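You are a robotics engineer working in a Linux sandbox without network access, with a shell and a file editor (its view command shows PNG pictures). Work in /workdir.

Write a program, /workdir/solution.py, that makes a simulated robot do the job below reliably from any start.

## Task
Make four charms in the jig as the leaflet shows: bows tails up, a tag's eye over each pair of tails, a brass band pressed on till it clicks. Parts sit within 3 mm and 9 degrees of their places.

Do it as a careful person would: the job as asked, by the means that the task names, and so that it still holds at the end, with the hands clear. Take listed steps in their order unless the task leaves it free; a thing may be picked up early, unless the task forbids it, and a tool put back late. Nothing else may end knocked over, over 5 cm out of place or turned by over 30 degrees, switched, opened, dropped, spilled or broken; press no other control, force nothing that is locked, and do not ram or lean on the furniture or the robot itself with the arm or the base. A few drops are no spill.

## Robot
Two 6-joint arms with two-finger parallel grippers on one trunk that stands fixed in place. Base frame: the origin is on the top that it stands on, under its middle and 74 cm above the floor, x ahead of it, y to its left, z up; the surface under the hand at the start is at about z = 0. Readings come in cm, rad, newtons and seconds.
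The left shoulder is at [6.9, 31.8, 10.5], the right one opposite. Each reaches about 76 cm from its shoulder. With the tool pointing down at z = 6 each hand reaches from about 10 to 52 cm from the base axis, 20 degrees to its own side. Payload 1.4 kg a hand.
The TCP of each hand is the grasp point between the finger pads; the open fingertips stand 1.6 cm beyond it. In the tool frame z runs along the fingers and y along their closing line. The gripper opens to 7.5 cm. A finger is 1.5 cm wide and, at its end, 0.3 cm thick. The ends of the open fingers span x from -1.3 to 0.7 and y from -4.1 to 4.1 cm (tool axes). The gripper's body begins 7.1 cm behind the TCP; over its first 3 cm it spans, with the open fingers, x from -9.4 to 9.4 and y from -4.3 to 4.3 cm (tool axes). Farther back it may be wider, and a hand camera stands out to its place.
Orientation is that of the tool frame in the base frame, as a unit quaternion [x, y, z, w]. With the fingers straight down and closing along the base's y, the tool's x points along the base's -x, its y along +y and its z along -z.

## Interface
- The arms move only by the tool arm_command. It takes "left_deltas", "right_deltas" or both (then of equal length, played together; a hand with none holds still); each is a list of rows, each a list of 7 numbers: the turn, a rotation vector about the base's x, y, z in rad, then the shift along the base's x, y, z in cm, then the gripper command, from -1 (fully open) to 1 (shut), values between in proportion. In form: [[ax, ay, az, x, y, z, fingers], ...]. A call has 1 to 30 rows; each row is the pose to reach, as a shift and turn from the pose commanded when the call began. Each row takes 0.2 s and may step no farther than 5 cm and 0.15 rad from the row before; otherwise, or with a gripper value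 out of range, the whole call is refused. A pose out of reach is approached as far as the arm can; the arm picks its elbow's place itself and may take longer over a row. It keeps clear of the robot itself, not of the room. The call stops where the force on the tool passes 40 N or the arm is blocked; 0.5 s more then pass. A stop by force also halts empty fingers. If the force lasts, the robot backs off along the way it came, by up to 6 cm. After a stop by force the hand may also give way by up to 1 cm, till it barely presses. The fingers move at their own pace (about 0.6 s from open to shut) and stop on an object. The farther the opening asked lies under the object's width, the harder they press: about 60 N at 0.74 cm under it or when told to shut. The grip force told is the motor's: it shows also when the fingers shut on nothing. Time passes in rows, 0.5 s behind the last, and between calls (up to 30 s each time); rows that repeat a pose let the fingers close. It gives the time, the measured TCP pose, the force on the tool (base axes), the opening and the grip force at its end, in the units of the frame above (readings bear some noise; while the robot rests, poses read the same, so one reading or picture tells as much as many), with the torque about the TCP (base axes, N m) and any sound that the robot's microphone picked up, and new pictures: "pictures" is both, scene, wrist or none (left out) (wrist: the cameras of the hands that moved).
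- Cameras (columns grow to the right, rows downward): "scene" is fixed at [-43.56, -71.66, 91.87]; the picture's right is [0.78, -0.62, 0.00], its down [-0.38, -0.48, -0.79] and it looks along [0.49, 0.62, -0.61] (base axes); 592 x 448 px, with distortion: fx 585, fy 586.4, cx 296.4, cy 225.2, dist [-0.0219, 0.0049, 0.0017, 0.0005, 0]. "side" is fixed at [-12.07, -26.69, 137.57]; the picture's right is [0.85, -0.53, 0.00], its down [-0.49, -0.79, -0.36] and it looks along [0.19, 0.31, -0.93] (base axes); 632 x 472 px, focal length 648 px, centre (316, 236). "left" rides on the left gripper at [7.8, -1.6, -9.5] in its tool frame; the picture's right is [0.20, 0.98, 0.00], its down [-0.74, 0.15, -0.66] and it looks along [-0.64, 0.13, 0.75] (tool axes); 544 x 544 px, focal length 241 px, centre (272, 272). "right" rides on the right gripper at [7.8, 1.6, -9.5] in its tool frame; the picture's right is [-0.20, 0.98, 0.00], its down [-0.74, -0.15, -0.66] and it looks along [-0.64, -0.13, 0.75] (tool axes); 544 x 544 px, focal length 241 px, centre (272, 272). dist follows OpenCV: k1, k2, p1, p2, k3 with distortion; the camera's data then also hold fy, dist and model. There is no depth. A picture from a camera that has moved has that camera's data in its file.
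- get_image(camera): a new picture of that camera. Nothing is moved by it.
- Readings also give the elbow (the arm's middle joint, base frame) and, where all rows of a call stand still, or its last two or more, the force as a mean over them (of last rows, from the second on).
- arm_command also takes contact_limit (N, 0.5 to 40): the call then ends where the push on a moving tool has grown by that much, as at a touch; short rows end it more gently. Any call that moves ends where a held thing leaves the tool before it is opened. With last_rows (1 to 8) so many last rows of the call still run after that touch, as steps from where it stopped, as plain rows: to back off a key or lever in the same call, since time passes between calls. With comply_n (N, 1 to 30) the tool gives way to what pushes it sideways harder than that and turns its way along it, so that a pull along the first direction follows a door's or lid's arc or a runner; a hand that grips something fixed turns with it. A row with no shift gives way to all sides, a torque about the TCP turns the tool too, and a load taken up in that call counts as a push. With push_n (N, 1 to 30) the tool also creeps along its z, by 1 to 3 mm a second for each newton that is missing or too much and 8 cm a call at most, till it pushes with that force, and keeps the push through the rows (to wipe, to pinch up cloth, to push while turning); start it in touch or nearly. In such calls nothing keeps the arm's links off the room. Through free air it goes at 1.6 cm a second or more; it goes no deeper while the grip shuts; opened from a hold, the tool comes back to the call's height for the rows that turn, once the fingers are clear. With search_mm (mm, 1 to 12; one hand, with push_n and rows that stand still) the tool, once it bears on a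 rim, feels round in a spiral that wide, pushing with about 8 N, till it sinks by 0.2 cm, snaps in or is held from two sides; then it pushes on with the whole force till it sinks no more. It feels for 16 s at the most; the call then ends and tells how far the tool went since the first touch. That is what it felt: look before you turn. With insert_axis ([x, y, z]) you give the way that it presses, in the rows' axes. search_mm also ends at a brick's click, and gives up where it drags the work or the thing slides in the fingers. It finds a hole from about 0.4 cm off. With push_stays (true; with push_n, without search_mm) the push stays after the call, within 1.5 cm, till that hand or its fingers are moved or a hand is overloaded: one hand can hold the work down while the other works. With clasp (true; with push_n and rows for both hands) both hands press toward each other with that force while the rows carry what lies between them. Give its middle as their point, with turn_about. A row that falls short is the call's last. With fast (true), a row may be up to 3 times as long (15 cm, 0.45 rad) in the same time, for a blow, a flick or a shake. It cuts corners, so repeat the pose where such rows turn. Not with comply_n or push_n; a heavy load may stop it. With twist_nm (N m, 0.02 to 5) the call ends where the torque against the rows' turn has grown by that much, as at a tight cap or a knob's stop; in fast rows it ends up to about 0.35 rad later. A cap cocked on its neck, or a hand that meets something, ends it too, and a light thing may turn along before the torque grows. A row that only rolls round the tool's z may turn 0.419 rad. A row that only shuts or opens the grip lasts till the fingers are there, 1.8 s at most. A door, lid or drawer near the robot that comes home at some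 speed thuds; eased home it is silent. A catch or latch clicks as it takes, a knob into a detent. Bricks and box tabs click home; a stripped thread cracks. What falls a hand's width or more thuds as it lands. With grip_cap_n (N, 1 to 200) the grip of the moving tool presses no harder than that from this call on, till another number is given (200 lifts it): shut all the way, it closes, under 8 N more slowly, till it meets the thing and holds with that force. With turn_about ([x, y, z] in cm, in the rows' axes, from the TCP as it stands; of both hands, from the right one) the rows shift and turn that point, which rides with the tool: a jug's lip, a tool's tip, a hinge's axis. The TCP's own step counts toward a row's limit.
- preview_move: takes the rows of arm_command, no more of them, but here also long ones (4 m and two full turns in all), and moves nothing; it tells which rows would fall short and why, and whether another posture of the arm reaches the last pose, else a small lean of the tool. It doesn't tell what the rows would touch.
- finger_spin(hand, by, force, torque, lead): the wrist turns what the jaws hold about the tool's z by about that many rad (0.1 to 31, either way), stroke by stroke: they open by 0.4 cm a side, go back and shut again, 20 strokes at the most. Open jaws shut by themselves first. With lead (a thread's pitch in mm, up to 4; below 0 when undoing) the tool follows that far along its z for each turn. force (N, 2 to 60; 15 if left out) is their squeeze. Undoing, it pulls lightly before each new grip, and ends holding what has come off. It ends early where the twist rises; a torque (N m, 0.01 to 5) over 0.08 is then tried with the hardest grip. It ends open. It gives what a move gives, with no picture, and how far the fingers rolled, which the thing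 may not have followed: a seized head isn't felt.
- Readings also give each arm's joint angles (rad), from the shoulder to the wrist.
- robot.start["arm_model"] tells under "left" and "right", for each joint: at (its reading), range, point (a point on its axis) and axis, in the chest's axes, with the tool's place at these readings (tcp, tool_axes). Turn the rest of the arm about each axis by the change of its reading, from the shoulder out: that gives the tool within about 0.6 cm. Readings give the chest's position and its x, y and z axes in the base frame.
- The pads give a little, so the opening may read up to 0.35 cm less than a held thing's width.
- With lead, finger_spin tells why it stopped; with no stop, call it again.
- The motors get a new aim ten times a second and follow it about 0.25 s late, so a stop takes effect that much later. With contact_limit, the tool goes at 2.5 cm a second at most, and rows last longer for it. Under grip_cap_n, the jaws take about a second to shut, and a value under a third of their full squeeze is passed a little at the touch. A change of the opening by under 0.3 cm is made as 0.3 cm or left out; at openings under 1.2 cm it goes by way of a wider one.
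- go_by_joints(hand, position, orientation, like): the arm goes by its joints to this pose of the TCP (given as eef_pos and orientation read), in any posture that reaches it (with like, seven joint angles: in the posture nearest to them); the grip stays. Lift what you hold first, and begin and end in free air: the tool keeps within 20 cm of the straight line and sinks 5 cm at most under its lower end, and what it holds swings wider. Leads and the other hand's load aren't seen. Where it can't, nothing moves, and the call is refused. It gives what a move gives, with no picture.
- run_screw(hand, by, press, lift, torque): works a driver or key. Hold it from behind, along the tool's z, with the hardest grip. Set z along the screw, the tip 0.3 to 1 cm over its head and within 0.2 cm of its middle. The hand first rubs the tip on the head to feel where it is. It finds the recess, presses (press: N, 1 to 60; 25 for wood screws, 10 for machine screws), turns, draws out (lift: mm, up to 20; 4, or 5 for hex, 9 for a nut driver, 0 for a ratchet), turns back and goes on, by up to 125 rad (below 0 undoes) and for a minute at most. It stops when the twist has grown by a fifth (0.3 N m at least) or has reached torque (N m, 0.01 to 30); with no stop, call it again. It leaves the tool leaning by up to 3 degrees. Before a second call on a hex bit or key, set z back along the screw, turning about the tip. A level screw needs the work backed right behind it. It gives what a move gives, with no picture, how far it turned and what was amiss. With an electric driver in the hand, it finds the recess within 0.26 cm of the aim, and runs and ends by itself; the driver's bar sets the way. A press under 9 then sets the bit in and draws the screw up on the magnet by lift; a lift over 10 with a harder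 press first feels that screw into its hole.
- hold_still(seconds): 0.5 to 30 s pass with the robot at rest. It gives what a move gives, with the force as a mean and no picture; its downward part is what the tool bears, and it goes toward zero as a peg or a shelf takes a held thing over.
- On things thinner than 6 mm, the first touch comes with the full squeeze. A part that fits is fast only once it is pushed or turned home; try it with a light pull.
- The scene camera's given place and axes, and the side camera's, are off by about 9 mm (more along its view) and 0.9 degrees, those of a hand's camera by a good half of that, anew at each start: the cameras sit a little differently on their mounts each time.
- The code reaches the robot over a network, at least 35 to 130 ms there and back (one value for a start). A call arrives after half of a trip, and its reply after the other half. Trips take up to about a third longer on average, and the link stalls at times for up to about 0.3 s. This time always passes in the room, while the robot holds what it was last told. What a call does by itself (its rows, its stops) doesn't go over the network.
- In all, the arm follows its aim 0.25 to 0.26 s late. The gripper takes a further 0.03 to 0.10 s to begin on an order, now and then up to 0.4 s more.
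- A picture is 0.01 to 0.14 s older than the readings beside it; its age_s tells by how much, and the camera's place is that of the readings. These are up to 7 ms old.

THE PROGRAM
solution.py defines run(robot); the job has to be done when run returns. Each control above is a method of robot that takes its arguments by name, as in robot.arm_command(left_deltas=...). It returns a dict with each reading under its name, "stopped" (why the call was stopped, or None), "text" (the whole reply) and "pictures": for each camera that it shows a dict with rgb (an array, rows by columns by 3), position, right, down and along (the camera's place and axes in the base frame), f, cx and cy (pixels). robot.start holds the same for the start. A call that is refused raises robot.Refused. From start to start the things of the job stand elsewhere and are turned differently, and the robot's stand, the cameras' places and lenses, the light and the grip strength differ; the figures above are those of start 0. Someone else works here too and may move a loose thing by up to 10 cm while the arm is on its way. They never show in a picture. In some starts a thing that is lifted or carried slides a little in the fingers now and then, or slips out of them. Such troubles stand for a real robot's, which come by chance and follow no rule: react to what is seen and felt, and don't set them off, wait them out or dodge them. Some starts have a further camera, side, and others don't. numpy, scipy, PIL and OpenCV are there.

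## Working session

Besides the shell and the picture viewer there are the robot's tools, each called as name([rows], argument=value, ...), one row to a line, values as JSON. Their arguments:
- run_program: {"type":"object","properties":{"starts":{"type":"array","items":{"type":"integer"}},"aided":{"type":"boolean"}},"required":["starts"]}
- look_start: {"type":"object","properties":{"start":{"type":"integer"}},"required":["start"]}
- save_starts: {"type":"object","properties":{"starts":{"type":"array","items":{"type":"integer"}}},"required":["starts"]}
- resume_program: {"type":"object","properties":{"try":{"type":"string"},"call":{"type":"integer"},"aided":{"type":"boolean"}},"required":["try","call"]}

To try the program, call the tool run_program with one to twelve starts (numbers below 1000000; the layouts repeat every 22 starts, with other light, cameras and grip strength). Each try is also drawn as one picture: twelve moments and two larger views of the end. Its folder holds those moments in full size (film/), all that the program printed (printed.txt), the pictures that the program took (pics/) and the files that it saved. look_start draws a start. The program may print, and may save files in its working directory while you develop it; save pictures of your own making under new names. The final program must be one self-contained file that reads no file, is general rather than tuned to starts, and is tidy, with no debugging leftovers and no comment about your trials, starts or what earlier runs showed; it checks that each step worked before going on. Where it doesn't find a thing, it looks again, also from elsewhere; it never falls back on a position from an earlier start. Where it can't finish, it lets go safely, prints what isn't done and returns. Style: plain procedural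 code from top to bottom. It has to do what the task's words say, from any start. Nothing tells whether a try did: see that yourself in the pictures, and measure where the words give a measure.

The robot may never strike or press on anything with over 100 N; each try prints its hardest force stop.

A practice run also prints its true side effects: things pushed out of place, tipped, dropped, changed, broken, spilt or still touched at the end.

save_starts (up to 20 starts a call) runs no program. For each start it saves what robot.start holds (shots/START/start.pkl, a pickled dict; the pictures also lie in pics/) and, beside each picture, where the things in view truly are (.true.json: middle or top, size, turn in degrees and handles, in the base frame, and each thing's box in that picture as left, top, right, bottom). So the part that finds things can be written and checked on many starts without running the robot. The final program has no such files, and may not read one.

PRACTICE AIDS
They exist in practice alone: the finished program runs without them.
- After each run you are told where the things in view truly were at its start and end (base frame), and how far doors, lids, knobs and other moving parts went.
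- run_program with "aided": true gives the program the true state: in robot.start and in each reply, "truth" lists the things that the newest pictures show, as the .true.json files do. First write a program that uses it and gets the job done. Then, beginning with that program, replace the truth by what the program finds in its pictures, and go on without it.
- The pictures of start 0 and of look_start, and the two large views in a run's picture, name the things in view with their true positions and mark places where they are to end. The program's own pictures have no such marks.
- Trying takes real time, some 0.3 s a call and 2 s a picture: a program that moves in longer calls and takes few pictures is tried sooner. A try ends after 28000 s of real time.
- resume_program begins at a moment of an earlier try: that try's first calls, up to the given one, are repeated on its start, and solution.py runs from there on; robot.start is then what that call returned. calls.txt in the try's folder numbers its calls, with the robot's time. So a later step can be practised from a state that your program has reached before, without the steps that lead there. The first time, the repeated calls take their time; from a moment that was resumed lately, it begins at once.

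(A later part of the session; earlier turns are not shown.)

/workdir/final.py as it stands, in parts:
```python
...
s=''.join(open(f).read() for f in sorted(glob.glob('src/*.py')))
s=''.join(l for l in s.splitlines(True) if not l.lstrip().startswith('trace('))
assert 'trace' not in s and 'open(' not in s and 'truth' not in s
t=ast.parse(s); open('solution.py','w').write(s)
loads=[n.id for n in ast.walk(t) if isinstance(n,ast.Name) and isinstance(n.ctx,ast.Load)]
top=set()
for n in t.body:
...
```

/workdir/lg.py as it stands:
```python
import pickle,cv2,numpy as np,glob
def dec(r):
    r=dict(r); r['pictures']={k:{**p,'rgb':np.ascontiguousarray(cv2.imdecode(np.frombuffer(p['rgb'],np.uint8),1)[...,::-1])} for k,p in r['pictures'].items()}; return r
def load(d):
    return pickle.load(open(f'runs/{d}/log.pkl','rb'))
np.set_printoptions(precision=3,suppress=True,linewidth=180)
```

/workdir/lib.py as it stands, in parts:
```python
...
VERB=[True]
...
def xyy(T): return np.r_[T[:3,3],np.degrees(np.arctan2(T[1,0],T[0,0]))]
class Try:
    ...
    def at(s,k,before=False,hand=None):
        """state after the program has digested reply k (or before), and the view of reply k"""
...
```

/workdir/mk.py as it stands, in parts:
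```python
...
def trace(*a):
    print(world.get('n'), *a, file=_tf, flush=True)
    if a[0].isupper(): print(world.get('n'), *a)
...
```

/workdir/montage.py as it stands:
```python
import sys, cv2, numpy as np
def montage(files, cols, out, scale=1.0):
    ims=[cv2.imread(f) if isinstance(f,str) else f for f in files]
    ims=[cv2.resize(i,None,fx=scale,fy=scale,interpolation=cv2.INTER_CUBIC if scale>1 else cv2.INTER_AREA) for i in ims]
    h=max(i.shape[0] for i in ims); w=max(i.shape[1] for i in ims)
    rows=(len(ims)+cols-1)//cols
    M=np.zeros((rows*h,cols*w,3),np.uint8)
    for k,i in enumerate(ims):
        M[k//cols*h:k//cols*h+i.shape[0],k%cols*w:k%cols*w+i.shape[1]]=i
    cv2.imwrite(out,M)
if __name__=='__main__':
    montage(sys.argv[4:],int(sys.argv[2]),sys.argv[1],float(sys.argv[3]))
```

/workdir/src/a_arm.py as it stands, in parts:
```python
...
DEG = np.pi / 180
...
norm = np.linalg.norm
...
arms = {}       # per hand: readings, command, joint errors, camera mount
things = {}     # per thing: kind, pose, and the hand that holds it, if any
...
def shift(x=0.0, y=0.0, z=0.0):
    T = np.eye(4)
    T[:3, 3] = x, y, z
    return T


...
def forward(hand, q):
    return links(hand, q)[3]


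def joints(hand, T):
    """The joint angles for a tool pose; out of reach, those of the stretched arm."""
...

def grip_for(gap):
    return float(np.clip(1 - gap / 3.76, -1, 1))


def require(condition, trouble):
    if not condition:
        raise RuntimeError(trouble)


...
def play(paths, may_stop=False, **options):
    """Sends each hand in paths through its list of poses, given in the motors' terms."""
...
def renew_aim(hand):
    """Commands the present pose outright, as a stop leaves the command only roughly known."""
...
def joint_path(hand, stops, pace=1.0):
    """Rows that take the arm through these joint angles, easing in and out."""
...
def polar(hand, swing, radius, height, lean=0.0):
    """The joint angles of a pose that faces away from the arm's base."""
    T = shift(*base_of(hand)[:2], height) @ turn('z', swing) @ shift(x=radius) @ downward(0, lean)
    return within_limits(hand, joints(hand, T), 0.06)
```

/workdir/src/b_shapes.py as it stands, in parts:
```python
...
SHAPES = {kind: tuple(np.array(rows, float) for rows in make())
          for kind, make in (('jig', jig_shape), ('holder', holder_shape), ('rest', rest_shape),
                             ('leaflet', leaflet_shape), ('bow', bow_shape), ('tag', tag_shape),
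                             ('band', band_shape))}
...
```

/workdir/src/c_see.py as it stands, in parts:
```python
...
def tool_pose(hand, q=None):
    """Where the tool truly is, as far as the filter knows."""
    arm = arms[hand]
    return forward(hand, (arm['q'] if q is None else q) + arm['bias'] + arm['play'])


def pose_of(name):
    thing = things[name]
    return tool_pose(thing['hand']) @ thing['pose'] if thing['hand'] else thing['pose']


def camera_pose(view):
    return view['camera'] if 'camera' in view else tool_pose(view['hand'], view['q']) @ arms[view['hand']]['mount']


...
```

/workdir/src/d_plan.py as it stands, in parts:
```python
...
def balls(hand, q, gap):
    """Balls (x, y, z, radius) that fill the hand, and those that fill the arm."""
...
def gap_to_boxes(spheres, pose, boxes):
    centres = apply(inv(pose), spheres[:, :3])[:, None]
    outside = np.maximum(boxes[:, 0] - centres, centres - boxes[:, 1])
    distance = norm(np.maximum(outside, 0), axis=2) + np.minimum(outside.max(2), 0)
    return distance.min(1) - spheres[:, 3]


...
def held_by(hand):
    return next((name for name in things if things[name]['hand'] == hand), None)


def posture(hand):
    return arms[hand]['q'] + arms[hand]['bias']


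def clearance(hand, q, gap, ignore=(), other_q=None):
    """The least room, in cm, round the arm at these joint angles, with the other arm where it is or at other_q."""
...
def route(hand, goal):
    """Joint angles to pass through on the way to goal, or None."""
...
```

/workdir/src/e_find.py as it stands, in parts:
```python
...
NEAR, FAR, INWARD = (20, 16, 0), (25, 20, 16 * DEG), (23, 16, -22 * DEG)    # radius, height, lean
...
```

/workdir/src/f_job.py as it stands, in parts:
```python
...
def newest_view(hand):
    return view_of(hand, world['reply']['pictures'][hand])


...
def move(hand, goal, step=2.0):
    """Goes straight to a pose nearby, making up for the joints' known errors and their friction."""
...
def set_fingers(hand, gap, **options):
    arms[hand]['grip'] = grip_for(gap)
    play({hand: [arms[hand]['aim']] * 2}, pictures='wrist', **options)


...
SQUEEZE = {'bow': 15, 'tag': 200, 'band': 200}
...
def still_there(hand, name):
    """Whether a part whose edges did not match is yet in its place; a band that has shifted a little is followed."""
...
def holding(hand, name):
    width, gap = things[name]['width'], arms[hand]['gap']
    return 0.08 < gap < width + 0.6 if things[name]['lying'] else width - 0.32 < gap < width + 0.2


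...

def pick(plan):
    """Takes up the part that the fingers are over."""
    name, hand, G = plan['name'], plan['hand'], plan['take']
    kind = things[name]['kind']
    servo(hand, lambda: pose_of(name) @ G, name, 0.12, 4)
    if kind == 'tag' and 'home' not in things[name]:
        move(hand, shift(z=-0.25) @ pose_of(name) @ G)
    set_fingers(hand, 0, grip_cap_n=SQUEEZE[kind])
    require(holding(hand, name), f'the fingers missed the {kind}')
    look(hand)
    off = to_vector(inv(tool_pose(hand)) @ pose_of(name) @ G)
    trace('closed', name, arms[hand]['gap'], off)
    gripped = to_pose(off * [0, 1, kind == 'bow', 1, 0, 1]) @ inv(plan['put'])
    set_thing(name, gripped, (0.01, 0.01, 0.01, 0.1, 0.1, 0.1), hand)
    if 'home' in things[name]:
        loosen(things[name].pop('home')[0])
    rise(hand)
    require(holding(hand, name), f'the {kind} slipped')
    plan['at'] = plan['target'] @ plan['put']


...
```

```bash
cd /workdir && cat src/d_plan.py
```

```text
# ---------------------------------------------------------------- keeping clear

# Balls (x, y, z, radius) that fill a finger, y counted from its pad, and the rest of the hand.
FINGER_BALLS = np.array([(x, r, z, r) for z, r, xs in (
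    (1.4, 0.16, (-0.5, -0.15, 0.15, 0.45)), (1.0, 0.2, (-0.8, -0.4, 0, 0.42)), (0.5, 0.24, (-1.2, -0.65, -0.1, 0.4)),
    (-0.2, 0.32, (-1.7, -1, -0.3, 0.35)), (-1.3, 0.45, (-2.5, -1.2, 0.2)), (-3, 0.9, (-3.6, -1.8, 0)),
    (-5.2, 1.4, (-5.2, -2.8, -0.5))) for x in xs])
BODY_BALLS = np.array([(x, y, -9.3, 2.8) for x in (-7, -4.4, -1.5) for y in (-2.6, 2.6)]
                      + [(-4.4, 0, -13, 4.2), (-4.4, 0, -16.6, 4.2)])
STAND = np.array([box(-6, 5.5, -5.5, 5.5, 0, 10), box(-30, 3, -3, 3, 0, 70)], float)
BASE_PLATE = np.array([box(-4.5, 4.5, -10.5, 10.5, 0, 0.3)], float)
BASE_CORE = np.array([box(-1, 1, -8.5, 8.5, 0, 5)], float)      # the robot keeps its hands 3 cm from this


def balls(hand, q, gap):
    """Balls (x, y, z, radius) that fill the hand, and those that fill the arm."""
    shoulder, elbow, end, tool = links(hand, q)
    fingers = [(FINGER_BALLS + [0, gap / 2, 0, 0]) * [1, side, 1, 1] for side in (-1, 1)]
    camera = [(7.8, -1.6 * SIDE[hand], -10.3, 2.7), (3.5, -SIDE[hand], -12, 1.6)]
    on_hand = np.vstack([*fingers, BODY_BALLS, camera])
    on_hand[:, :3] = apply(tool, on_hand[:, :3])
    on_arm = [(*base_of(hand)[:2], 4.5, 4.3)]
    on_arm += [(*apply(shoulder, (0, 0, z)), r) for z, r in ((0, 4.7), (6, 3.2), (12, 3), (18, 3.5))]
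    on_arm += [(*elbow[:3, 3], 5.5)] + [(*apply(elbow @ turn('y', BEND), (-6, 0, z)), 4) for z in (2, 9, 16)]
    on_arm += [(*end[:3, 3], 4.5), (*apply(end @ turn('y', q[3] + BEND), (-7, 0, DROP)), 4.2)]
    return on_hand, np.array(on_arm)


def gap_to_boxes(spheres, pose, boxes):
    centres = apply(inv(pose), spheres[:, :3])[:, None]
    outside = np.maximum(boxes[:, 0] - centres, centres - boxes[:, 1])
    distance = norm(np.maximum(outside, 0), axis=2) + np.minimum(outside.max(2), 0)
    return distance.min(1) - spheres[:, 3]


def gap_between(a, b):
    return (norm(a[:, None, :3] - b[:, :3], axis=2) - a[:, 3:] - b[:, 3]).min()


def other(hand):
    return HANDS[hand == 'left']


def held_by(hand):
    return next((name for name in things if things[name]['hand'] == hand), None)


def posture(hand):
    return arms[hand]['q'] + arms[hand]['bias']


def clearance(hand, q, gap, ignore=(), other_q=None):
    """The least room, in cm, round the arm at these joint angles, with the other arm where it is or at other_q."""
    on_hand, on_arm = balls(hand, q, gap)
    moving = np.vstack([on_hand, on_arm[3:]])
    other_q, margin = (posture(other(hand)), 3) if other_q is None else (other_q, 4)
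    other_arm = np.vstack(balls(other(hand), other_q, 7.5))
    room = [(moving[:, 2] - moving[:, 3]).min(), gap_to_boxes(moving, EYE, STAND).min() - 0.5,
            gap_between(on_hand, on_arm[:5]) - 0.5, gap_between(moving, other_arm) - margin,
            world['left edge'] + 0.5 - (moving[:, 1] + moving[:, 3]).max()]
    base = shift(*base_of(HANDS[int(on_hand[0, 1] < 0)])[:2])
    if on_hand[:, 0].min() < base[0, 3] + 9:
        room += [gap_to_boxes(on_hand, base, BASE_PLATE).min(),
                 gap_to_boxes(balls(hand, q - arms[hand]['bias'], gap)[0], base, BASE_CORE).min() - 3]
    for name, thing in things.items():
        if name == 'leaflet':
            room.append(gap_to_boxes(moving, thing['pose'], SHAPES[name][0]).min() - 0.7)
        elif not thing['hand'] and name not in ignore and norm(thing['pose'][:3, 3] - on_hand[0, :3]) < 30:
            room.append(gap_to_boxes(on_hand, thing['pose'], SHAPES[thing['kind']][0]).min())
    return min(room)


def route(hand, goal):
    """Joint angles to pass through on the way to goal, or None."""
    arm = arms[hand]
    start = joints(hand, tool_pose(hand))
    gap = max(min(arm['gap'], 2.0), (1 - arm['grip']) * 3.76)
    if spare_of(hand, goal).min() < 0 or clearance(hand, goal, gap) < 0:
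        return None
    need = min(1.0, clearance(hand, start, gap) - 0.3, clearance(hand, goal, gap) - 0.3)
    lowest = min(forward(hand, start)[2, 3], forward(hand, goal)[2, 3], 10) - 0.7

    stops = [start, goal] + [polar(hand, swing * DEG, radius, height, lean * DEG) for swing in range(-100, 101, 20)
                             for radius, height, lean in ((18, 15, 0), (24, 16, 10), (32, 16, 20))]
    for q in (start, goal):
        stops += [polar(hand, q[0], radius, 15) for radius in (24, 18)]
        farther = shift(8 * np.cos(q[0]), 8 * np.sin(q[0]), 2) @ forward(hand, q)
        stops.append(within_limits(hand, joints(hand, farther), 0.06))
    known = {}

    def free(i, j):
        if (i, j) not in known:
            between = np.linspace(stops[i], stops[j], int(abs(stops[i] - stops[j]).max() / 0.07) + 3)[1:]
            known[i, j] = all(forward(hand, q)[2, 3] > lowest and clearance(hand, q, gap) > need for q in between)
        return known[i, j]

    vias = [i for i in range(2, len(stops)) if spare_of(hand, stops[i]).min() > 0]
    ways = [(0, 1)] + [(0, i, 1) for i in vias] + [(0, i, j, 1) for i in vias for j in vias if i != j]
    ways.sort(key=lambda way: sum(0.3 + norm(stops[i] - stops[j]) for i, j in zip(way, way[1:])))
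    for way in ways[:250]:
        if free(*way[-2:]) and all(free(i, j) for i, j in zip(way, way[1:])):
            return [stops[i] for i in way[1:]]
    return None


def travel(hand, goal, **options):
    """Takes the tool through free air to a pose; False if there is no way."""
    stops = route(hand, joints(hand, goal))
    trace('travel', hand, goal[:3, 3], stops and len(stops))
    if stops:
        if arms[hand]['stopped']:
            renew_aim(hand)
        play({hand: joint_path(hand, stops, 0.8 if held_by(hand) else 1.0)}, **options)
    return bool(stops)


def parking(hand):
    """The joint angles of the arm drawn in and turned as far from the other one as the room allows."""
    far_off = polar(other(hand), -SIDE[hand] * np.pi / 2, 20, 16)
    choices = [polar(hand, swing * DEG * SIDE[hand], 20, 16) for swing in (70, 55, 40, 25, 10, 0)]
    return next((q for q in choices if clearance(hand, q, 7.5, (), far_off) > 1.5), choices[-1])


def park(hand):
    q = within_limits(hand, arms[hand]['parking'], 0.06)
    require(norm(q - posture(hand)) < 0.06 or travel(hand, forward(hand, q)), 'the idle arm has no way back')


# ---------------------------------------------------------------- grasps
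# A hold is the tool's pose in a part's frame. A way to move a part is its cost, the hold
# by which it is taken and the hold by which it is put down; these differ if it has to be stood up.

TIP_HEIGHT = {'bow': 2.15, 'tag': -0.3, 'band': 0.4}    # of the fingertips over the part's underside
PAD_HEIGHT = {'bow': 2.9, 'tag': 0.15, 'band': 0.7}     # of the middle of the hold
ASKEW_COST = {'bow': 0.3, 'tag': 1.5, 'band': 0.0}      # of a hold with the fingers not closing along y
PINCH_SPOTS = {'bow': ((0, -1.4, 0.9), (0, 1.4, 0.9), (0, 0, 0.9), (0, 0, 2.7), (0, 0, 3.4)),
               'tag': [(x, 0, 0.15) for x in (-1.6, -0.8, 0, 0.8, 1.6)]}


def seat_in_jig(kind, station):
    x, z = {'bow': (POCKET_X, PLATE), 'tag': (POCKET_X - EYE_X, SEAT), 'band': (POCKET_X, SEAT + 0.3)}[kind]
    return shift(x, STATIONS[station], z)


def seat_of(kind, station):
    return pose_of('jig') @ seat_in_jig(kind, station)


def parts_at(station):
    return [name for name in things if things[name].get('station') == station]


def width_in(name, G):
    """How wide a part is between the fingers in that hold."""
    kind = things[name]['kind']
    if kind == 'band' or not things[name]['lying']:
        return {'bow': 0.4, 'tag': 1.8 + 3.4 * abs(G[0, 1]), 'band': 1.2}[kind]
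    x, y, z = apply(inv(G), SKINS[kind]).T
    return 2 * abs(y[(z < TIP + 0.2) & (x < 0.8) & (x > 0.8 * (z - TIP - 1))]).max(initial=0.2)


def hold(kind, yaw, lean, depth):
    """The hold, in degrees, with the middle of the fingertips that far past the middle of the hold."""
    return shift(z=PAD_HEIGHT[kind]) @ downward(yaw * DEG, lean * DEG) @ shift(z=depth - TIP)


def upright_hold(kind, yaw, lean, tip_height):
    drop = PAD_HEIGHT[kind] - tip_height - 0.6 * abs(np.sin(lean * DEG))
    return hold(kind, yaw, lean, drop / np.cos(lean * DEG))


def upright_ways(kind, on_rest=False):
    ways = []
    for yaw in range(0, 360, 90 if kind == 'tag' else 15):
        tip_height = max(TIP_HEIGHT[kind], 0.02 if not on_rest else -0.1 if yaw % 180 else -0.3)
        for lean in range(-40, 41, 5 if kind == 'tag' else 10):
            for aside in (0, -0.3, 0.3) if kind == 'band' and abs(lean) < 25 else (0,):
                G = turn('z', yaw * DEG) @ shift(x=aside) @ upright_hold(kind, 0, lean, tip_height)
                ways.append((3 * abs(lean) * DEG + 5 * abs(aside) + ASKEW_COST[kind] * (yaw % 180 > 0), G, G))
    return ways


def righting_ways(pose):
    """Ways to stand up a bow: by its tails if it leans or lies flat, by its knot if it is propped on a loop."""
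    if pose[2, 2] > 0.6:
        return upright_ways('bow')
    if pose[2, 0] < -0.9:
        return [(0.1 * (slant - lean), hold('bow', yaw, side * slant, 0), hold('bow', yaw, side * lean, 0))
                for yaw, side in ((0, 1), (180, -1)) for slant in (53, 57) for lean in (50, 45, 42)]
    roll, ways = np.arctan2(pose[2, 1], pose[2, 2]), []
    for side in (1, -1) if pose[2, 0] > -0.15 else ():
        for lean in (25, 32, 40):
            take = shift(z=0.9) @ turn('x', -roll) @ downward(side * 90 * DEG, side * lean * DEG) @ shift(z=0.4 - TIP)
            ways += [(2 * left * DEG, take, shift(y=-2.3) @ turn('x', left * DEG) @ shift(y=2.3) @ take)
                     for left in (10, 25, 40, 50, 58)]
    return ways


def ways_for(name):
    """The ways to take a part such that it can be put down upright."""
    thing = things[name]
    if not thing['lying']:
        return upright_ways(thing['kind'], 'home' in thing)
    if thing['kind'] != 'band':
        return righting_ways(thing['pose']) if thing['kind'] == 'bow' else []
    ways = [(0, upright_hold('band', yaw, lean, 0.15), upright_hold('band', yaw, -lean, 0.15))
            for yaw in range(0, 360, 15) for lean in (-32, 32)]
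    return [way for way in ways if abs((thing['pose'] @ way[1])[:3, 1] @ thing.get('tried', np.zeros(3))) < 0.55]


def pinches(name):
    """Ways to pinch a bow or tag from above, however it lies; the narrow and deep ones cost least."""
    pose, ways = pose_of(name), []
    for spot in apply(pose, PINCH_SPOTS[things[name]['kind']]):
        holds = [(lean, depth, inv(pose) @ shift(*spot) @ downward(yaw * DEG, lean * DEG) @ shift(z=depth - TIP))
                 for yaw in range(0, 360, 10) for lean in (0, 20, -20) for depth in (0.5, 0.3, 0.1, -0.1)]
        costs = [1.5 * width_in(name, G) + 4 * (0.5 - depth) + abs(lean) / 25 for lean, depth, G in holds]
        ways += [(costs[k], holds[k][2], holds[k][2]) for k in np.argsort(costs)[:200]
                 if width_in(name, holds[k][2]) < 2.7]
    return ways


def spins_of(kind, pose):
    """The poses in which a part looks the same as in this one."""
    return [pose @ turn('z', yaw * DEG) for yaw in range(0, 360, {'bow': 180, 'tag': 360, 'band': 15}[kind])]


def above(hand, T):
    """The pose from which the tool goes down to T."""
    height = max(4.0, 10.5 - T[2, 3])
    q = joints(hand, shift(*(-0.6 * height * T[:2, 2]), height) @ T)
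    return forward(hand, within_limits(hand, q, 0.08))


def strain(hand, T, gap, ignore):
    """How awkward it is to work at a pose, the more so near one where work has failed; infinite if the arm can't."""
    q, idle, rooms = joints(hand, T), arms[other(hand)]['parking'], []
    for pose, need in ((T, 0.03), (above(hand, T), 0.2), (shift(z=3.5) @ T, 0.2)):
        there = joints(hand, pose)
        rooms.append(clearance(hand, there, gap, ignore, idle) if spare_of(hand, there).min() > 0.035 else -1)
        if rooms[-1] < need:
            return np.inf
    cramped = np.maximum(0.35 - spare_of(hand, q)[:-1], 0).sum()
    cost = 0.1 / (rooms[0] + 0.03) + 4 * cramped + 3 * max(1.1 - q[2], 0) + 0.1 * abs(q[5])
    return cost + sum(3 * np.exp(-norm(q - failed) / 0.4) for failed in arms[hand]['failed'])


def takings(name, source, ways):
    """The ways, each with its hand, in which a part can be taken from source; the easiest first."""
    slacks = (0.0, 1.0) if things[name]['perched'] else (1.0,)
    found = [(cost + max(strain(hand, source @ take, width_in(name, take) + slack, [name]) for slack in slacks),
              hand, take, put) for cost, take, put in ways for hand in HANDS]
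    return sorted([taking for taking in found if taking[0] < np.inf], key=lambda taking: taking[0])


def plan_transfer(name, choices, targets, station=None):
    """The easiest of these takings to bring a part to one of the targets, or None."""
    best, least, known = None, np.inf, {}
    ignore = [name] + ([] if station is None else parts_at(station))
    for cost, hand, take, put in choices:
        for target in targets if cost < least else ():
            T = target @ put
            key = (hand, *T[:3].round(2).flat)
            if key not in known:
                known[key] = strain(hand, T, width_in(name, put) + 0.8, ignore) + 0.4 * (1 + T[0, 0])
            if cost + known[key] < least:
                least = cost + known[key]
                best = dict(cost=least, name=name, hand=hand, take=take, put=put, target=target, station=station)
    return best


def free_spots(near):
    """Places on the bare table with room all round, the nearest first."""
    bare = cv2.erode(world['green'].astype(np.uint8), np.ones((13, 13))) > 0
    spots = np.array([(x, y, 0, 3.6) for x, y in GRID[::5, ::5][bare[::5, ::5]] if 5 < x < 45]).reshape(-1, 4)
    for thing in things.values():
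        if not thing['hand']:
            spots = spots[gap_to_boxes(spots, thing['pose'], SHAPES[thing['kind']][0]) > 0]
    return sorted(spots[:, :2], key=lambda spot: norm(spot - near))[:60]


def plan_set_down(name, choices, station):
    """The easiest of these takings to stand a part on the table where it can go on to that station, or None."""
    kind = things[name]['kind']
    onward = upright_ways(kind)
    seats = spins_of(kind, seat_of(kind, station))
    any_hold = [(cost, hand, G, G) for cost, G, _ in onward for hand in HANDS]
    if not choices or not plan_transfer(name, any_hold, seats, station):
        return None
    best, least = None, np.inf
    for count, spot in enumerate(free_spots((pose_of(name) + seats[0])[:2, 3] / 2)):
        for yaw in ((0,) if kind == 'band' else (0, 35, -35, 70, -70)) if least > 3 + 0.4 * count else ():
            place = shift(*spot) @ turn('z', yaw * DEG)
            first = plan_transfer(name, choices, spins_of(kind, place @ shift(z=0.7 * (kind == 'tag'))))
            if first and first['cost'] < least:
                second = plan_transfer(name, takings(name, place, onward), seats, station)
                if second and first['cost'] + second['cost'] < least:
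                    best, least = dict(first, place=place), first['cost'] + second['cost']
    return best


def plan_lay_down(name, choices):
    """One of these takings to lay a tilted part on the open table, where it falls flat; or None.

    A tag is tipped toward its face, and a bow is laid such that it can then be stood up.
    """
    kind, pose = things[name]['kind'], pose_of(name)
    tip = min(norm(pose[:2, 2]), 0.45) * (kind == 'tag')
    tilted = turn('y', -tip) @ turn('z', -np.arctan2(pose[1, 2], pose[0, 2])) @ pose
    skin = apply(tilted, SKINS[kind])
    tilted = shift(*-skin.mean(0)[:2], 0.4 - skin[:, 2].min()) @ tilted
    for spot in free_spots(pose[:2, 3]) if choices else ():
        for yaw in (180, 135, -135, 90, -90, 45, -45, 0):
            place = shift(*spot) @ turn('z', yaw * DEG)
            plan = plan_transfer(name, choices[:20], [place @ tilted])
            flat = place @ shift(-1.2, 0, 0.4) @ turn('y', 90 * DEG)
            if plan and (kind != 'bow' or pose[2, 2] > 0.95
                         or any(way[0] < 2.5 for way in takings(name, flat, righting_ways(flat)))):
                return dict(plan, place=place @ tilted, tumbles=True)
    return None
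```

```bash
cd /workdir && cat > g50.py <<'EOF'
import sys
from lg import *
L=load('035_start163')
for k in list(range(260,275)):
    m,kw,r=L[k]
    lf=[(t.get('centre'),t.get('size'),{a:b for a,b in t.items() if a not in('name','centre','size','box','boxes')}) for t in r.get('truth',[]) if t['name'].endswith('leaflet')]
    print(k,m,len(kw.get('right_deltas',[])),list(r['pictures']),r['time'],r['right_eef_pos'],r['right_contact_force'],r.get('heard'),lf)
EOF
python3 g50.py | cut -c1-300; tail -5 runs/035_start163/printed.txt; sed -n 266,274p runs/035_start163/calls.txt | cut -c1-200
```

```text
260 arm_command 4 ['right'] 368.0 [21.3, 12.51, 6.88] [-2.2, -4.6, -2.3] None [([44.1, 2.7, 13.3], [42.0, 19.3, 26.5], {'yaw': -97.0, 'tilt': 0, 'foot_top_z': [0.0, 26.5]})]
261 arm_command 3 ['right'] 369.2 [21.38, 12.29, 11.03] [-3.5, -5.2, -2.6] None [([44.1, 2.7, 13.3], [42.0, 19.3, 26.5], {'yaw': -97.0, 'tilt': 0, 'foot_top_z': [0.0, 26.5]})]
262 arm_command 17 ['right'] 374.3 [35.89, -23.19, 10.96] [-1.1, -1.0, 0.0] None [([44.1, 2.7, 13.3], [42.0, 19.3, 26.5], {'yaw': -97.0, 'tilt': 0, 'foot_top_z': [0.0, 26.5]})]
263 arm_command 3 ['right'] 375.8 [36.76, -22.04, 6.35] [-4.9, -0.4, -1.0] None [([44.1, 2.7, 13.3], [42.0, 19.3, 26.5], {'yaw': -97.0, 'tilt': 0, 'foot_top_z': [0.0, 26.5]})]
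264 arm_command 2 ['right'] 376.9 [36.56, -22.08, 4.3] [1.2, 0.2, 2.3] None [([44.1, 2.7, 13.3], [42.0, 19.3, 26.5], {'yaw': -97.0, 'tilt': 0, 'foot_top_z': [0.0, 26.5]})]
265 arm_command 1 ['right'] 377.7 [36.5, -21.97, 4.42] [3.8, 0.6, -0.4] None [([44.1, 2.7, 13.3], [42.0, 19.3, 26.5], {'yaw': -97.0, 'tilt': 0, 'foot_top_z': [0.0, 26.5]})]
266 arm_command 1 ['right'] 378.5 [36.56, -21.92, 4.85] [1.1, 0.6, 0.7] None [([44.1, 2.7, 13.3], [42.0, 19.3, 26.5], {'yaw': -97.0, 'tilt': 0, 'foot_top_z': [0.0, 26.5]})]
267 arm_command 2 ['right'] 379.5 [36.52, -21.91, 2.92] [0.2, 0.6, 0.6] None [([44.1, 2.7, 13.3], [42.0, 19.3, 26.5], {'yaw': -97.0, 'tilt': 0, 'foot_top_z': [0.0, 26.5]})]
268 arm_command 2 ['right'] 380.7 [36.48, -21.89, 2.9] [-1.0, -0.5, -0.2] None [([44.1, 2.7, 13.3], [42.0, 19.3, 26.5], {'yaw': -97.0, 'tilt': 0, 'foot_top_z': [0.0, 26.5]})]
269 arm_command 2 ['right'] 381.9 [36.5, -21.94, 2.83] [-0.2, -0.8, -0.6] None [([44.1, 2.7, 13.3], [42.0, 19.3, 26.5], {'yaw': -97.0, 'tilt': 0, 'foot_top_z': [0.0, 26.5]})]
270 arm_command 4 ['right'] 383.3 [36.35, -22.05, 5.0] [-1.1, 0.5, -2.0] None [([44.1, 2.7, 13.3], [42.0, 19.3, 26.5], {'yaw': -97.0, 'tilt': 0, 'foot_top_z': [0.0, 26.5]})]
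271 arm_command 4 ['right'] 384.7 [36.13, -21.83, 11.41] [-0.4, -0.5, -2.6] None [([44.1, 2.7, 13.3], [42.0, 19.3, 26.5], {'yaw': -97.0, 'tilt': 0, 'foot_top_z': [0.0, 26.5]})]
272 arm_command 14 ['right'] 388.2 [17.68, -12.62, 16.38] [0.4, 0.1, 0.7] None [([44.0, 4.8, 13.3], [42.0, 19.3, 26.5], {'yaw': -97.0, 'tilt': 0, 'foot_top_z': [0.0, 26.5]})]
273 arm_command 3 ['right'] 389.4 [20.19, -8.85, 20.4] [-0.1, -3.2, -4.0] None [([44.0, 4.8, 13.3], [42.0, 19.3, 26.5], {'yaw': -97.0, 'tilt': 0, 'foot_top_z': [0.0, 26.5]})]
274 arm_command 7 ['right'] 391.4 [26.59, -26.03, 16.33] [0.6, 1.6, 1.7] None [([44.0, 4.8, 13.3], [42.0, 19.3, 26.5], {'yaw': -97.0, 'tilt': 0, 'foot_top_z': [0.0, 26.5]})]
188 TROUBLE band 1 the fingers missed the band
268 TROUBLE band 3 the fingers missed the band
302 BLOCKED band 17 1.6 [-0.031 -0.051  0.688] 0.0 0.0
calls 328 real 1663 cpu 44
266 378.5 s arm_command
267 379.5 s arm_command
268 380.7 s arm_command
269 381.9 s arm_command
270 383.3 s arm_command
271 384.7 s arm_command
272 388.2 s arm_command
273 389.4 s arm_command
274 391.4 s arm_command
```

```bash
cd /workdir; cat runs/035_start160/printed.txt | cut -c1-200; awk '$1>=86 && $1<=130' runs/035_start160/trace.txt | grep -v "align" | cut -c1-170 | head -90
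```

```text
95 SLID -6.500029374119355 1.1102230246251565e-16
99 BLOCKED bow 1 0.3 [0.041 0.093 0.576] -0.0 -0.0
106 BLOCKED bow 1 0.3 [-0.001  0.141  0.577] -0.0 -0.0
112 BLOCKED bow 1 0.3 [ 0.07  -0.009  0.594] -0.0 -0.0
117 BLOCKED bow 1 0.3 [-0.016  0.009  0.589] -0.0 -0.0
140 SLID -6.999916169464261 1.1102230246251565e-16
calls 278 real 1416 cpu 41
87 miss [-0.156  0.015 -0.063] [-2.7 -5.4 -1.5] ['jig', 'holder', 'bow 1']
88 miss [-0.12   0.156 -0.199] [4.2 7.7 0. ] ['jig', 'holder']
88 colour bow 7 1.0
89 miss [-0.095  0.036  0.254] [-0.3 -0.1  2.2] ['holder']
90 miss [-0.042  0.098  0.162] [3.6 7.2 0.8] ['holder']
91 closed bow 1 0.22 [ 0.001  0.001 -0.001  0.033  0.022 -0.134]
93 travel right [ 27.161 -19.491  10.5  ] 1
95 miss [ 0.022 -0.2    0.156] [-1.7  0.5  2.7] ['jig', 'rest']
95 twist 0.8 -6.500029374119355 0.0 -45.06943687519901
95 SLID -6.500029374119355 1.1102230246251565e-16
96 miss [-0.058  0.068 -0.188] [-2.4 -0.4  0.6] ['jig', 'rest']
97 miss [ 0.04   0.066 -0.068] [ 1.9  0.9 -0.6] ['jig', 'rest']
98 down bow 1 0.6 [0.052 0.061 0.284] [1.4 0.6 2.7]
99 down bow 1 0.3 [0.041 0.093 0.576] [-2.8 -1.5  5.7]
99 BLOCKED bow 1 0.3 [0.041 0.093 0.576] -0.0 -0.0
101 miss [ 0.126 -0.044 -0.162] [ 3.3  0.5 -0.8] ['jig', 'rest']
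101 twist 0.83 -2.250877887989312 0.0 -38.56940750107966
101 firm -2.250877887989312 1.1102230246251565e-16
102 miss [ 0.063 -0.062  0.251] [1.6 0.2 0.9] ['jig', 'rest']
103 miss [ 0.081 -0.002 -0.061] [ 1.9 -0.3  1.6] ['jig', 'rest']
104 miss [ 0.014  0.056 -0.034] [-4.3 -0.3 -2.2] ['jig', 'rest']
105 down bow 1 0.6 [0.001 0.127 0.282] [2.5 1.  3.2]
106 down bow 1 0.3 [-0.001  0.141  0.577] [1.9 0.2 6.8]
106 BLOCKED bow 1 0.3 [-0.001  0.141  0.577] -0.0 -0.0
108 miss [ 0.159 -0.008 -0.137] [ 1.1  1.1 -1. ] ['jig', 'rest']
108 twist 0.77 -2.250877887989312 0.0 -38.56940750107966
108 firm -2.250877887989312 1.1102230246251565e-16
109 miss [ 0.082 -0.027  0.226] [ 0.6 -0.6  0.9] ['jig', 'rest']
110 miss [ 0.013 -0.039 -0.035] [ 1.2 -0.2  1. ] ['jig', 'rest']
111 down bow 1 0.6 [ 0.069 -0.011  0.296] [1.9 0.8 4.4]
112 down bow 1 0.3 [ 0.07  -0.009  0.594] [ 2.  -0.6  7. ]
112 BLOCKED bow 1 0.3 [ 0.07  -0.009  0.594] -0.0 -0.0
114 miss [ 0.244 -0.013  0.   ] [-4.6 -0.8 -2.4] ['jig', 'rest']
114 twist 0.76 -2.250877887989312 0.0 -38.56940750107966
114 firm -2.250877887989312 1.1102230246251565e-16
115 miss [0.011 0.002 0.109] [-0.5  0.4  2.2] ['jig', 'rest']
116 down bow 1 0.6 [-0.006  0.002  0.293] [1.8 0.6 3.8]
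117 down bow 1 0.3 [-0.016  0.009  0.589] [ 2.5 -1.6  7.1]
117 BLOCKED bow 1 0.3 [-0.016  0.009  0.589] -0.0 -0.0
119 miss [ 0.142  0.149 -0.009] [2.4 0.  0.8] ['jig', 'rest']
119 twist 0.8 2.24912211201069 -0.45 -38.56940750107966
119 firm 2.24912211201069 -0.44999999999999996
120 miss [-0.133 -0.023  0.173] [-2.5  0.8  1.5] ['jig', 'rest']
121 miss [ 0.011 -0.083 -0.105] [ 0.4 -0.1  0. ] ['jig', 'rest']
122 miss [-0.004 -0.023 -0.076] [-0.4 -0.1  0.1] ['jig', 'rest']
123 down bow 1 0.6 [0.058 0.022 0.238] [-0.4  0.   1.5]
124 down bow 1 0.3 [-0.111 -0.002 -0.063] [ 0.3 -0.2  1.6]
125 down bow 1 0 [-0.098 -0.019  0.055] [-2.  -0.7  1.1]
128 result bow 1 True True [ 0.    -0.    -0.    -0.009 -0.017 -0.   ]
128 colour bow 8 1.0
128 plan bow 3 3 right 2.248254539097559 [ 0.354  0.354 -0.866] [ 26.652 -25.516   0.742]
128 travel right [24.192 13.15  10.5  ] 1
130 miss [-0.036 -0.084  0.136] [-2.9 -5.8 -2.2] ['holder', 'bow 3']
```

```bash
cd /workdir && cat > g51.py <<'EOF'
from lib import *
VERB[0]=False
T=Try('035_start163'); T.at(271)
q=joints('right',tool_pose('right'))
print('leaflet believed',xyy(pose_of('leaflet')).round(1),'tool',tool_pose('right')[:3,3].round(1),'gap',arms['right']['gap'],'grip',arms['right']['grip'])
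for g in (1,2,4,7.5):
    on,arm=balls('right',q,g); print(g,round(clearance('right',q,g),2),gap_to_boxes(on,pose_of('leaflet'),SHAPES['leaflet'][0]).min().round(2))
for grip in (-1,grip_for(1.0)):
    arms['right']['grip']=grip
    goal=polar('right',55*DEG,*NEAR); st=route('right',goal)
    print('grip',grip,[forward('right',s)[:3,3].round(1) for s in st])
    qs=np.vstack([np.linspace(a,b,8) for a,b in zip([q]+st,st)])
    print([round(gap_to_boxes(balls('right',x,(1-grip)*3.76)[0],pose_of('leaflet'),SHAPES['leaflet'][0]).min(),1) for x in qs])
EOF
python3 g51.py | cut -c1-250
```

```text
leaflet believed [33.9  3.2  0.  -7.4] tool [ 35.2 -22.6  10.5] gap 0.99 grip -1.0
1 0.37 1.63
2 0.37 1.63
4 0.24 0.94
7.5 -1.18 -0.48
grip -1 [array([ 24.4, -14.6,  16. ]), array([ 17.5, -13.6,  16. ])]
[np.float64(-0.5), np.float64(-0.9), np.float64(0.8), np.float64(3.1), np.float64(5.0), np.float64(6.4), np.float64(7.6), np.float64(9.3), np.float64(9.3), np.float64(10.1), np.float64(10.8), np.float64(11.6), np.float64(12.3), np.float64(13.1), np.f
grip 0.7340425531914894 [array([ 29.8, -26.8,  15. ]), array([ 17.5, -13.6,  16. ])]
[np.float64(1.6), np.float64(2.6), np.float64(3.0), np.float64(3.2), np.float64(3.4), np.float64(3.8), np.float64(4.5), np.float64(5.3), np.float64(5.3), np.float64(5.6), np.float64(6.0), np.float64(7.2), np.float64(9.3), np.float64(11.6), np.float64
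```

```bash
cd /workdir && python3 - <<'EOF'
p='src/d_plan.py'; s=open(p).read()
old='''    """Takes the tool through free air to a pose; False if there is no way."""
    stops = route(hand, joints(hand, goal))
    trace('travel', hand, goal[:3, 3], stops and len(stops))
    if stops:
        if arms[hand]['stopped']:
            renew_aim(hand)
        play({hand: joint_path(hand, stops, 0.8 if held_by(hand) else 1.0)}, **options)
    return bool(stops)
'''
new='''    """Takes the tool through free air to a pose, or gives False; fingers with no room to open wait till later."""
    arm, grip = arms[hand], arms[hand]['grip']
    if grip < grip_for(arm['gap'] + 0.5) and clearance(hand, posture(hand), gap_for(grip)) < 0.3:
        trace('NARROW', hand, arm['gap'], gap_for(grip))
        arm['grip'] = grip_for(arm['gap'])
    stops = route(hand, joints(hand, goal))
    trace('travel', hand, goal[:3, 3], stops and len(stops))
    if stops:
        if arm['stopped']:
            renew_aim(hand)
        play({hand: joint_path(hand, stops, 0.8 if held_by(hand) else 1.0)}, **options)
    arm['grip'] = grip
    return bool(stops)
'''
assert old in s; s=s.replace(old,new)
old="(1 - arm['grip']) * 3.76)"
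assert old in s; s=s.replace(old,"gap_for(arm['grip']))")
open(p,'w').write(s)
p='src/a_arm.py'; s=open(p).read()
old='''def grip_for(gap):
    return float(np.clip(1 - gap / 3.76, -1, 1))
'''
new='''def grip_for(gap):
    return float(np.clip(1 - gap / 3.76, -1, 1))


def gap_for(grip):
    return (1 - grip) * 3.76
'''
assert old in s; s=s.replace(old,new); open(p,'w').write(s)

p='src/f_job.py'; s=open(p).read()
old='''def pick(plan):
'''
new='''def reach_deeper(plan):
    """Grasps again at a band that the fingers have missed: a picture tells its direction better than its distance."""
    name, hand = plan['name'], plan['hand']
    set_fingers(hand, things[name]['width'] + 1.0)
    require(still_there(hand, name), 'the band was pushed away')
    ray = (pose_of(name) - camera_pose(newest_view(hand)))[:3, 3]
    things[name]['pose'] = shift(*ray * 0.8 / norm(ray)) @ pose_of(name)
    for _ in range(2):
        move(hand, pose_of(name) @ plan['take'])
    set_fingers(hand, 0)


def pick(plan):
'''
assert old in s; s=s.replace(old,new)
old='''    set_fingers(hand, 0, grip_cap_n=SQUEEZE[kind])
'''
new='''    set_fingers(hand, 0, grip_cap_n=SQUEEZE[kind])
    if kind == 'band' and not holding(hand, name):
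        trace('DEEPER', name)
        reach_deeper(plan)
'''
assert old in s; s=s.replace(old,new); open(p,'w').write(s)
EOF
cat mk.py; cat final.py; cat x_drop.py | head -40
```

```text
# builds solution.py: python3 mk.py [extra.py] [try call]   (try call: embeds that moment's state for resume_program)
import sys,glob,pickle,base64
a=sys.argv[1:]; extra=open(a.pop(0)).read() if a and a[0].endswith('.py') else ''
s=''.join(open(f).read() for f in sorted(glob.glob('src/*.py')))
s+='''

_tf = open('trace.txt', 'w')
np.set_printoptions(precision=3, suppress=True, linewidth=200)
def trace(*a):
    print(world.get('n'), *a, file=_tf, flush=True)
    if a[0].isupper(): print(world.get('n'), *a)
'''+extra
if a:
    st=pickle.load(open(f'runs/{a[0]}/states.pkl','rb'))[int(a[1])]
    s+=f'''
def begin(robot):
    import pickle, base64
    t, a, w = pickle.loads(base64.b64decode({base64.b64encode(st)!r}))
    things.update(t); arms.update(a); world.update(w, robot=robot); take_readings(robot.start)
    for x in arms.values(): x.update(aim=x['read'], stopped=True)
def survey(): pass
'''
s+=open('dev.py').read()
compile(s,'solution.py','exec'); open('solution.py','w').write(s)
# builds the final solution.py (no traces, no recorder) and lints it
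import ast,glob,builtins,re
s=''.join(open(f).read() for f in sorted(glob.glob('src/*.py')))
s=''.join(l for l in s.splitlines(True) if not l.lstrip().startswith('trace('))
assert 'trace' not in s and 'open(' not in s and 'truth' not in s
t=ast.parse(s); open('solution.py','w').write(s)
loads=[n.id for n in ast.walk(t) if isinstance(n,ast.Name) and isinstance(n.ctx,ast.Load)]
top=set()
for n in t.body:
    if isinstance(n,ast.FunctionDef): top.add(n.name)
    elif isinstance(n,ast.Assign): top|={m.id for x in n.targets for m in ast.walk(x) if isinstance(m,ast.Name)}
print('unused top:',sorted(top-set(loads)))
for f in t.body:
    if isinstance(f,ast.FunctionDef):
        st={n.id for n in ast.walk(f) if isinstance(n,ast.Name) and isinstance(n.ctx,ast.Store)}|{a.arg for a in ast.walk(f) if isinstance(a,ast.arg)}|{n.name for n in ast.walk(f) if isinstance(n,(ast.FunctionDef,ast.ExceptHandler)) and n is not f}
        ld={n.id for n in ast.walk(f) if isinstance(n,ast.Name) and isinstance(n.ctx,ast.Load)}
        if st-ld-{'_'}: print('unused in',f.name,st-ld-{'_'})
        u=ld-st-top-set(dir(builtins))-{'np','cv2','Rotation'}
        if u: print('undefined in',f.name,u)
        if st&top: print('shadows in',f.name,st&top)
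print(len(s.splitlines()),'lines; longest',max(map(len,s.splitlines())))

_travel = travel
_dropped = set()
def travel(hand, goal, **options):
    name = held_by(hand)
    if name and things[name]['kind'] not in _dropped and (things[name]['kind'] != 'band' or 'tag' in _dropped):
        _dropped.add(things[name]['kind'])
        rng = np.random.default_rng(int(abs(world['robot'].start['right_eef_pos'][0] * 1000 + world['robot'].start['left_eef_pos'][1] * 100)) + len(_dropped))
        path = joint_path(hand, route(hand, joints(hand, goal)), 0.8)
        n = max(1, int(rng.uniform(0.15, 0.8) * len(path)))
        play({hand: path[:n]})
        grip = arms[hand]['grip']
        arms[hand]['grip'] = grip_for(arms[hand]['gap'] + 0.8); play({hand: [arms[hand]['aim']] * 3})
        arms[hand]['grip'] = grip; play({hand: [arms[hand]['aim']] * 3}, pictures='both')
        trace('DROP', name, tool_pose(hand)[:3, 3])
        world['only'] = set(things)
        raise RuntimeError('the arm was stopped')
    return _travel(hand, goal, **options)
_choose = choose
def choose(kind, station):
    if kind == 'band' and 'band' in _dropped:
        for n in loose_parts('band'):
            if n in world['only']: things[n]['doubt'] = max(things[n]['doubt'], 9)
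    return _choose(kind, station)
ORDER = ORDER[:2]
```

```bash
cd /workdir && python3 - <<'EOF'
p='src/f_job.py'; s=open(p).read()
a=s.index('def reach_deeper'); b=s.index('def pick(plan)')
s=s[:a]+'''def reach_deeper(plan):
    """Grasps again at a band that the fingers have missed: a picture tells its direction better than its distance."""
    name, hand = plan['name'], plan['hand']
    set_fingers(hand, things[name]['width'] + 1.0)
    require(still_there(hand, name), 'the fingers missed the band')
    ray = (pose_of(name) - camera_pose(newest_view(hand)))[:3, 3]
    deeper = shift(*ray * 0.8 / norm(ray)) @ pose_of(name)
    for _ in range(2):
        move(hand, deeper @ plan['take'])
    set_fingers(hand, 0)
    if holding(hand, name):
        things[name]['pose'] = deeper


'''+s[b:]
open(p,'w').write(s)
EOF
python3 mk.py && echo built
```

```text
built
```

run_program(starts=[163,141,119], aided=true)

```text
start 163: the program ran to its end; ended at 378 s after 276 calls; force stops 0; side effects: none; picture: runs/036_start163/film.png
truly, at the start (base frame, cm): stiff-tailed bow middle [18.4, 44.8, 2.8], turned -56.0 degrees; blank tag middle [12.6, -8.6, 2.0], turned 3.0 degrees; stiff-tailed bow middle [22.4, 38.8, 2.8], turned -56.0 degrees; blank tag middle [12.8, -13.0, 2.0], turned 3.0 degrees; stiff-tailed bow middle [23.7, 48.3, 2.8], turned -56.0 degrees; blank tag middle [13.1, -17.4, 2.0], turned 3.0 degrees; stiff-tailed bow middle [27.7, 42.4, 2.8], turned -56.0 degrees; blank tag middle [13.3, -21.8, 2.0], turned 3.0 degrees; brass crimp band middle [5.1, -14.2, 0.5], turned 91.0 degrees; brass crimp band middle [11.8, 16.1, 0.5], turned 12.0 degrees; brass crimp band middle [29.4, 16.6, 0.5], turned -149.0 degrees; brass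 crimp band middle [36.5, -23.0, 0.5], turned 30.0 degrees; bow holder middle [23.0, 43.6, 0.8], turned -56.0 degrees; box of crimp bands middle [58.6, -29.0, 4.0], turned -96.0 degrees; leaflet middle [44.1, 2.7, 13.3], turned -97.0 degrees; tag rest middle [16.0, -15.0, 0.9], turned -87.0 degrees
truly, at the end (base frame, cm): stiff-tailed bow middle [21.9, 5.2, 2.8], turned -90.0 degrees; blank tag middle [20.1, 24.9, 2.8], turned 0.0 degrees; stiff-tailed bow middle [21.9, 18.3, 2.8], turned -90.0 degrees; blank tag middle [20.1, 18.3, 2.8], turned 0.0 degrees; stiff-tailed bow middle [21.9, 11.6, 2.8], turned -90.0 degrees; blank tag middle [20.0, 11.7, 2.8], turned -1.0 degrees; stiff-tailed bow middle [21.9, 24.8, 2.8], turned -90.0 degrees; blank tag middle [20.0, 5.1, 2.8], turned 1.0 degrees; brass crimp band middle [21.9, 5.2, 3.5], turned 79.0 degrees; brass crimp band middle [21.9, 11.6, 3.5], turned 26.0 degrees; brass crimp band middle [21.9, 24.8, 3.5], turned -111.0 degrees; brass crimp band middle [21.9, 18.3, 3.5], turned 54.0 degrees; bow holder middle [23.0, 43.6, 0.8], turned -56.0 degrees; tag rest middle [16.0, -15.0, 0.9], turned -87.0 degrees; dish middle [22.1, -86.0, 1.3], turned 0.0 degrees
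188 DEEPER band 17
calls 277 real 1407 cpu 42

start 141: the program ran to its end; ended at 411 s after 287 calls; force stops 0; side effects: none; picture: runs/036_start141/film.png
truly, at the start (base frame, cm): stiff-tailed bow middle [18.4, 44.8, 2.8], turned -56.0 degrees; blank tag middle [12.6, -8.6, 2.0], turned 3.0 degrees; stiff-tailed bow middle [22.4, 38.8, 2.8], turned -56.0 degrees; blank tag middle [12.8, -13.0, 2.0], turned 3.0 degrees; stiff-tailed bow middle [23.7, 48.3, 2.8], turned -56.0 degrees; blank tag middle [13.1, -17.4, 2.0], turned 3.0 degrees; stiff-tailed bow middle [27.7, 42.4, 2.8], turned -56.0 degrees; blank tag middle [13.3, -21.8, 2.0], turned 3.0 degrees; brass crimp band middle [5.1, -14.2, 0.5], turned 91.0 degrees; brass crimp band middle [11.8, 16.1, 0.5], turned 12.0 degrees; brass crimp band middle [29.4, 16.6, 0.5], turned -149.0 degrees; brass crimp band middle [36.5, -23.0, 0.5], turned 30.0 degrees; bow holder middle [23.0, 43.6, 0.8], turned -56.0 degrees; box of crimp bands middle [58.6, -29.0, 4.0], turned -96.0 degrees; leaflet middle [44.1, 2.7, 13.3], turned -97.0 degrees; tag rest middle [16.0, -15.0, 0.9], turned -87.0 degrees
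truly, at the end (base frame, cm): stiff-tailed bow middle [21.9, 5.1, 2.8], turned -90.0 degrees; blank tag middle [20.0, 24.9, 2.8], turned 0.0 degrees; stiff-tailed bow middle [21.9, 18.3, 2.8], turned -90.0 degrees; blank tag middle [20.0, 18.3, 2.8], turned 0.0 degrees; stiff-tailed bow middle [21.9, 11.8, 2.8], turned -90.0 degrees; blank tag middle [20.1, 11.7, 2.8], turned 0.0 degrees; stiff-tailed bow middle [21.9, 24.9, 2.8], turned -90.0 degrees; blank tag middle [20.0, 5.1, 2.8], turned -1.0 degrees; brass crimp band middle [21.9, 18.3, 3.5], turned 75.0 degrees; brass crimp band middle [21.9, 5.1, 3.5], turned 26.0 degrees; brass crimp band middle [21.9, 24.9, 3.5], turned -109.0 degrees; brass crimp band middle [21.9, 11.8, 3.5], turned 36.0 degrees; bow holder middle [23.0, 43.6, 0.8], turned -56.0 degrees; tag rest middle [16.0, -15.0, 0.9], turned -87.0 degrees; dish middle [22.1, -86.0, 1.3], turned 0.0 degrees
calls 288 real 1492 cpu 46

start 119: the program ran to its end; ended at 520 s after 309 calls; force stops 0; side effects: none; picture: runs/036_start119/film.png
truly, at the start (base frame, cm): stiff-tailed bow middle [18.4, 44.8, 2.8], turned -56.0 degrees; blank tag middle [12.6, -8.6, 2.0], turned 3.0 degrees; stiff-tailed bow middle [22.4, 38.8, 2.8], turned -56.0 degrees; blank tag middle [12.8, -13.0, 2.0], turned 3.0 degrees; stiff-tailed bow middle [23.7, 48.3, 2.8], turned -56.0 degrees; blank tag middle [13.1, -17.4, 2.0], turned 3.0 degrees; stiff-tailed bow middle [27.7, 42.4, 2.8], turned -56.0 degrees; blank tag middle [13.3, -21.8, 2.0], turned 3.0 degrees; brass crimp band middle [5.1, -14.2, 0.5], turned 91.0 degrees; brass crimp band middle [11.8, 16.1, 0.5], turned 12.0 degrees; brass crimp band middle [29.4, 16.6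, 0.5], turned -149.0 degrees; brass crimp band middle [36.5, -23.0, 0.5], turned 30.0 degrees; bow holder middle [23.0, 43.6, 0.8], turned -56.0 degrees; box of crimp bands middle [58.6, -29.0, 4.0], turned -96.0 degrees; leaflet middle [44.1, 2.7, 13.3], turned -97.0 degrees; tag rest middle [16.0, -15.0, 0.9], turned -87.0 degrees
truly, at the end (base frame, cm): stiff-tailed bow middle [21.9, 5.1, 2.8], turned -90.0 degrees; blank tag middle [20.1, 24.9, 2.8], turned 0.0 degrees; stiff-tailed bow middle [21.9, 18.3, 2.8], turned -90.0 degrees; blank tag middle [20.0, 18.3, 2.8], turned 1.0 degrees; stiff-tailed bow middle [21.9, 11.8, 2.8], turned -90.0 degrees; blank tag middle [20.0, 11.7, 2.8], turned 0.0 degrees; stiff-tailed bow middle [21.9, 24.9, 2.8], turned -90.0 degrees; blank tag middle [20.0, 5.1, 2.8], turned 0.0 degrees; brass crimp band middle [21.9, 18.3, 3.5], turned 75.0 degrees; brass crimp band middle [21.9, 5.1, 3.5], turned -2.0 degrees; brass crimp band middle [21.9, 24.9, 3.5], turned -108.0 degrees; brass crimp band middle [21.9, 11.8, 3.5], turned 38.0 degrees; bow holder middle [23.0, 43.6, 0.8], turned -56.0 degrees; tag rest middle [16.0, -15.0, 0.9], turned -87.0 degrees; dish middle [22.1, -86.0, 1.3], turned 0.0 degrees
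240 TROUBLE band 3 the band is not where it was
264 TROUBLE band 3 the band is not where it was
283 GONE band 15
284 REPLAN band 15
284 NOWAY band 15
284 REPLAN band 15
calls 310 real 1767 cpu 91
```

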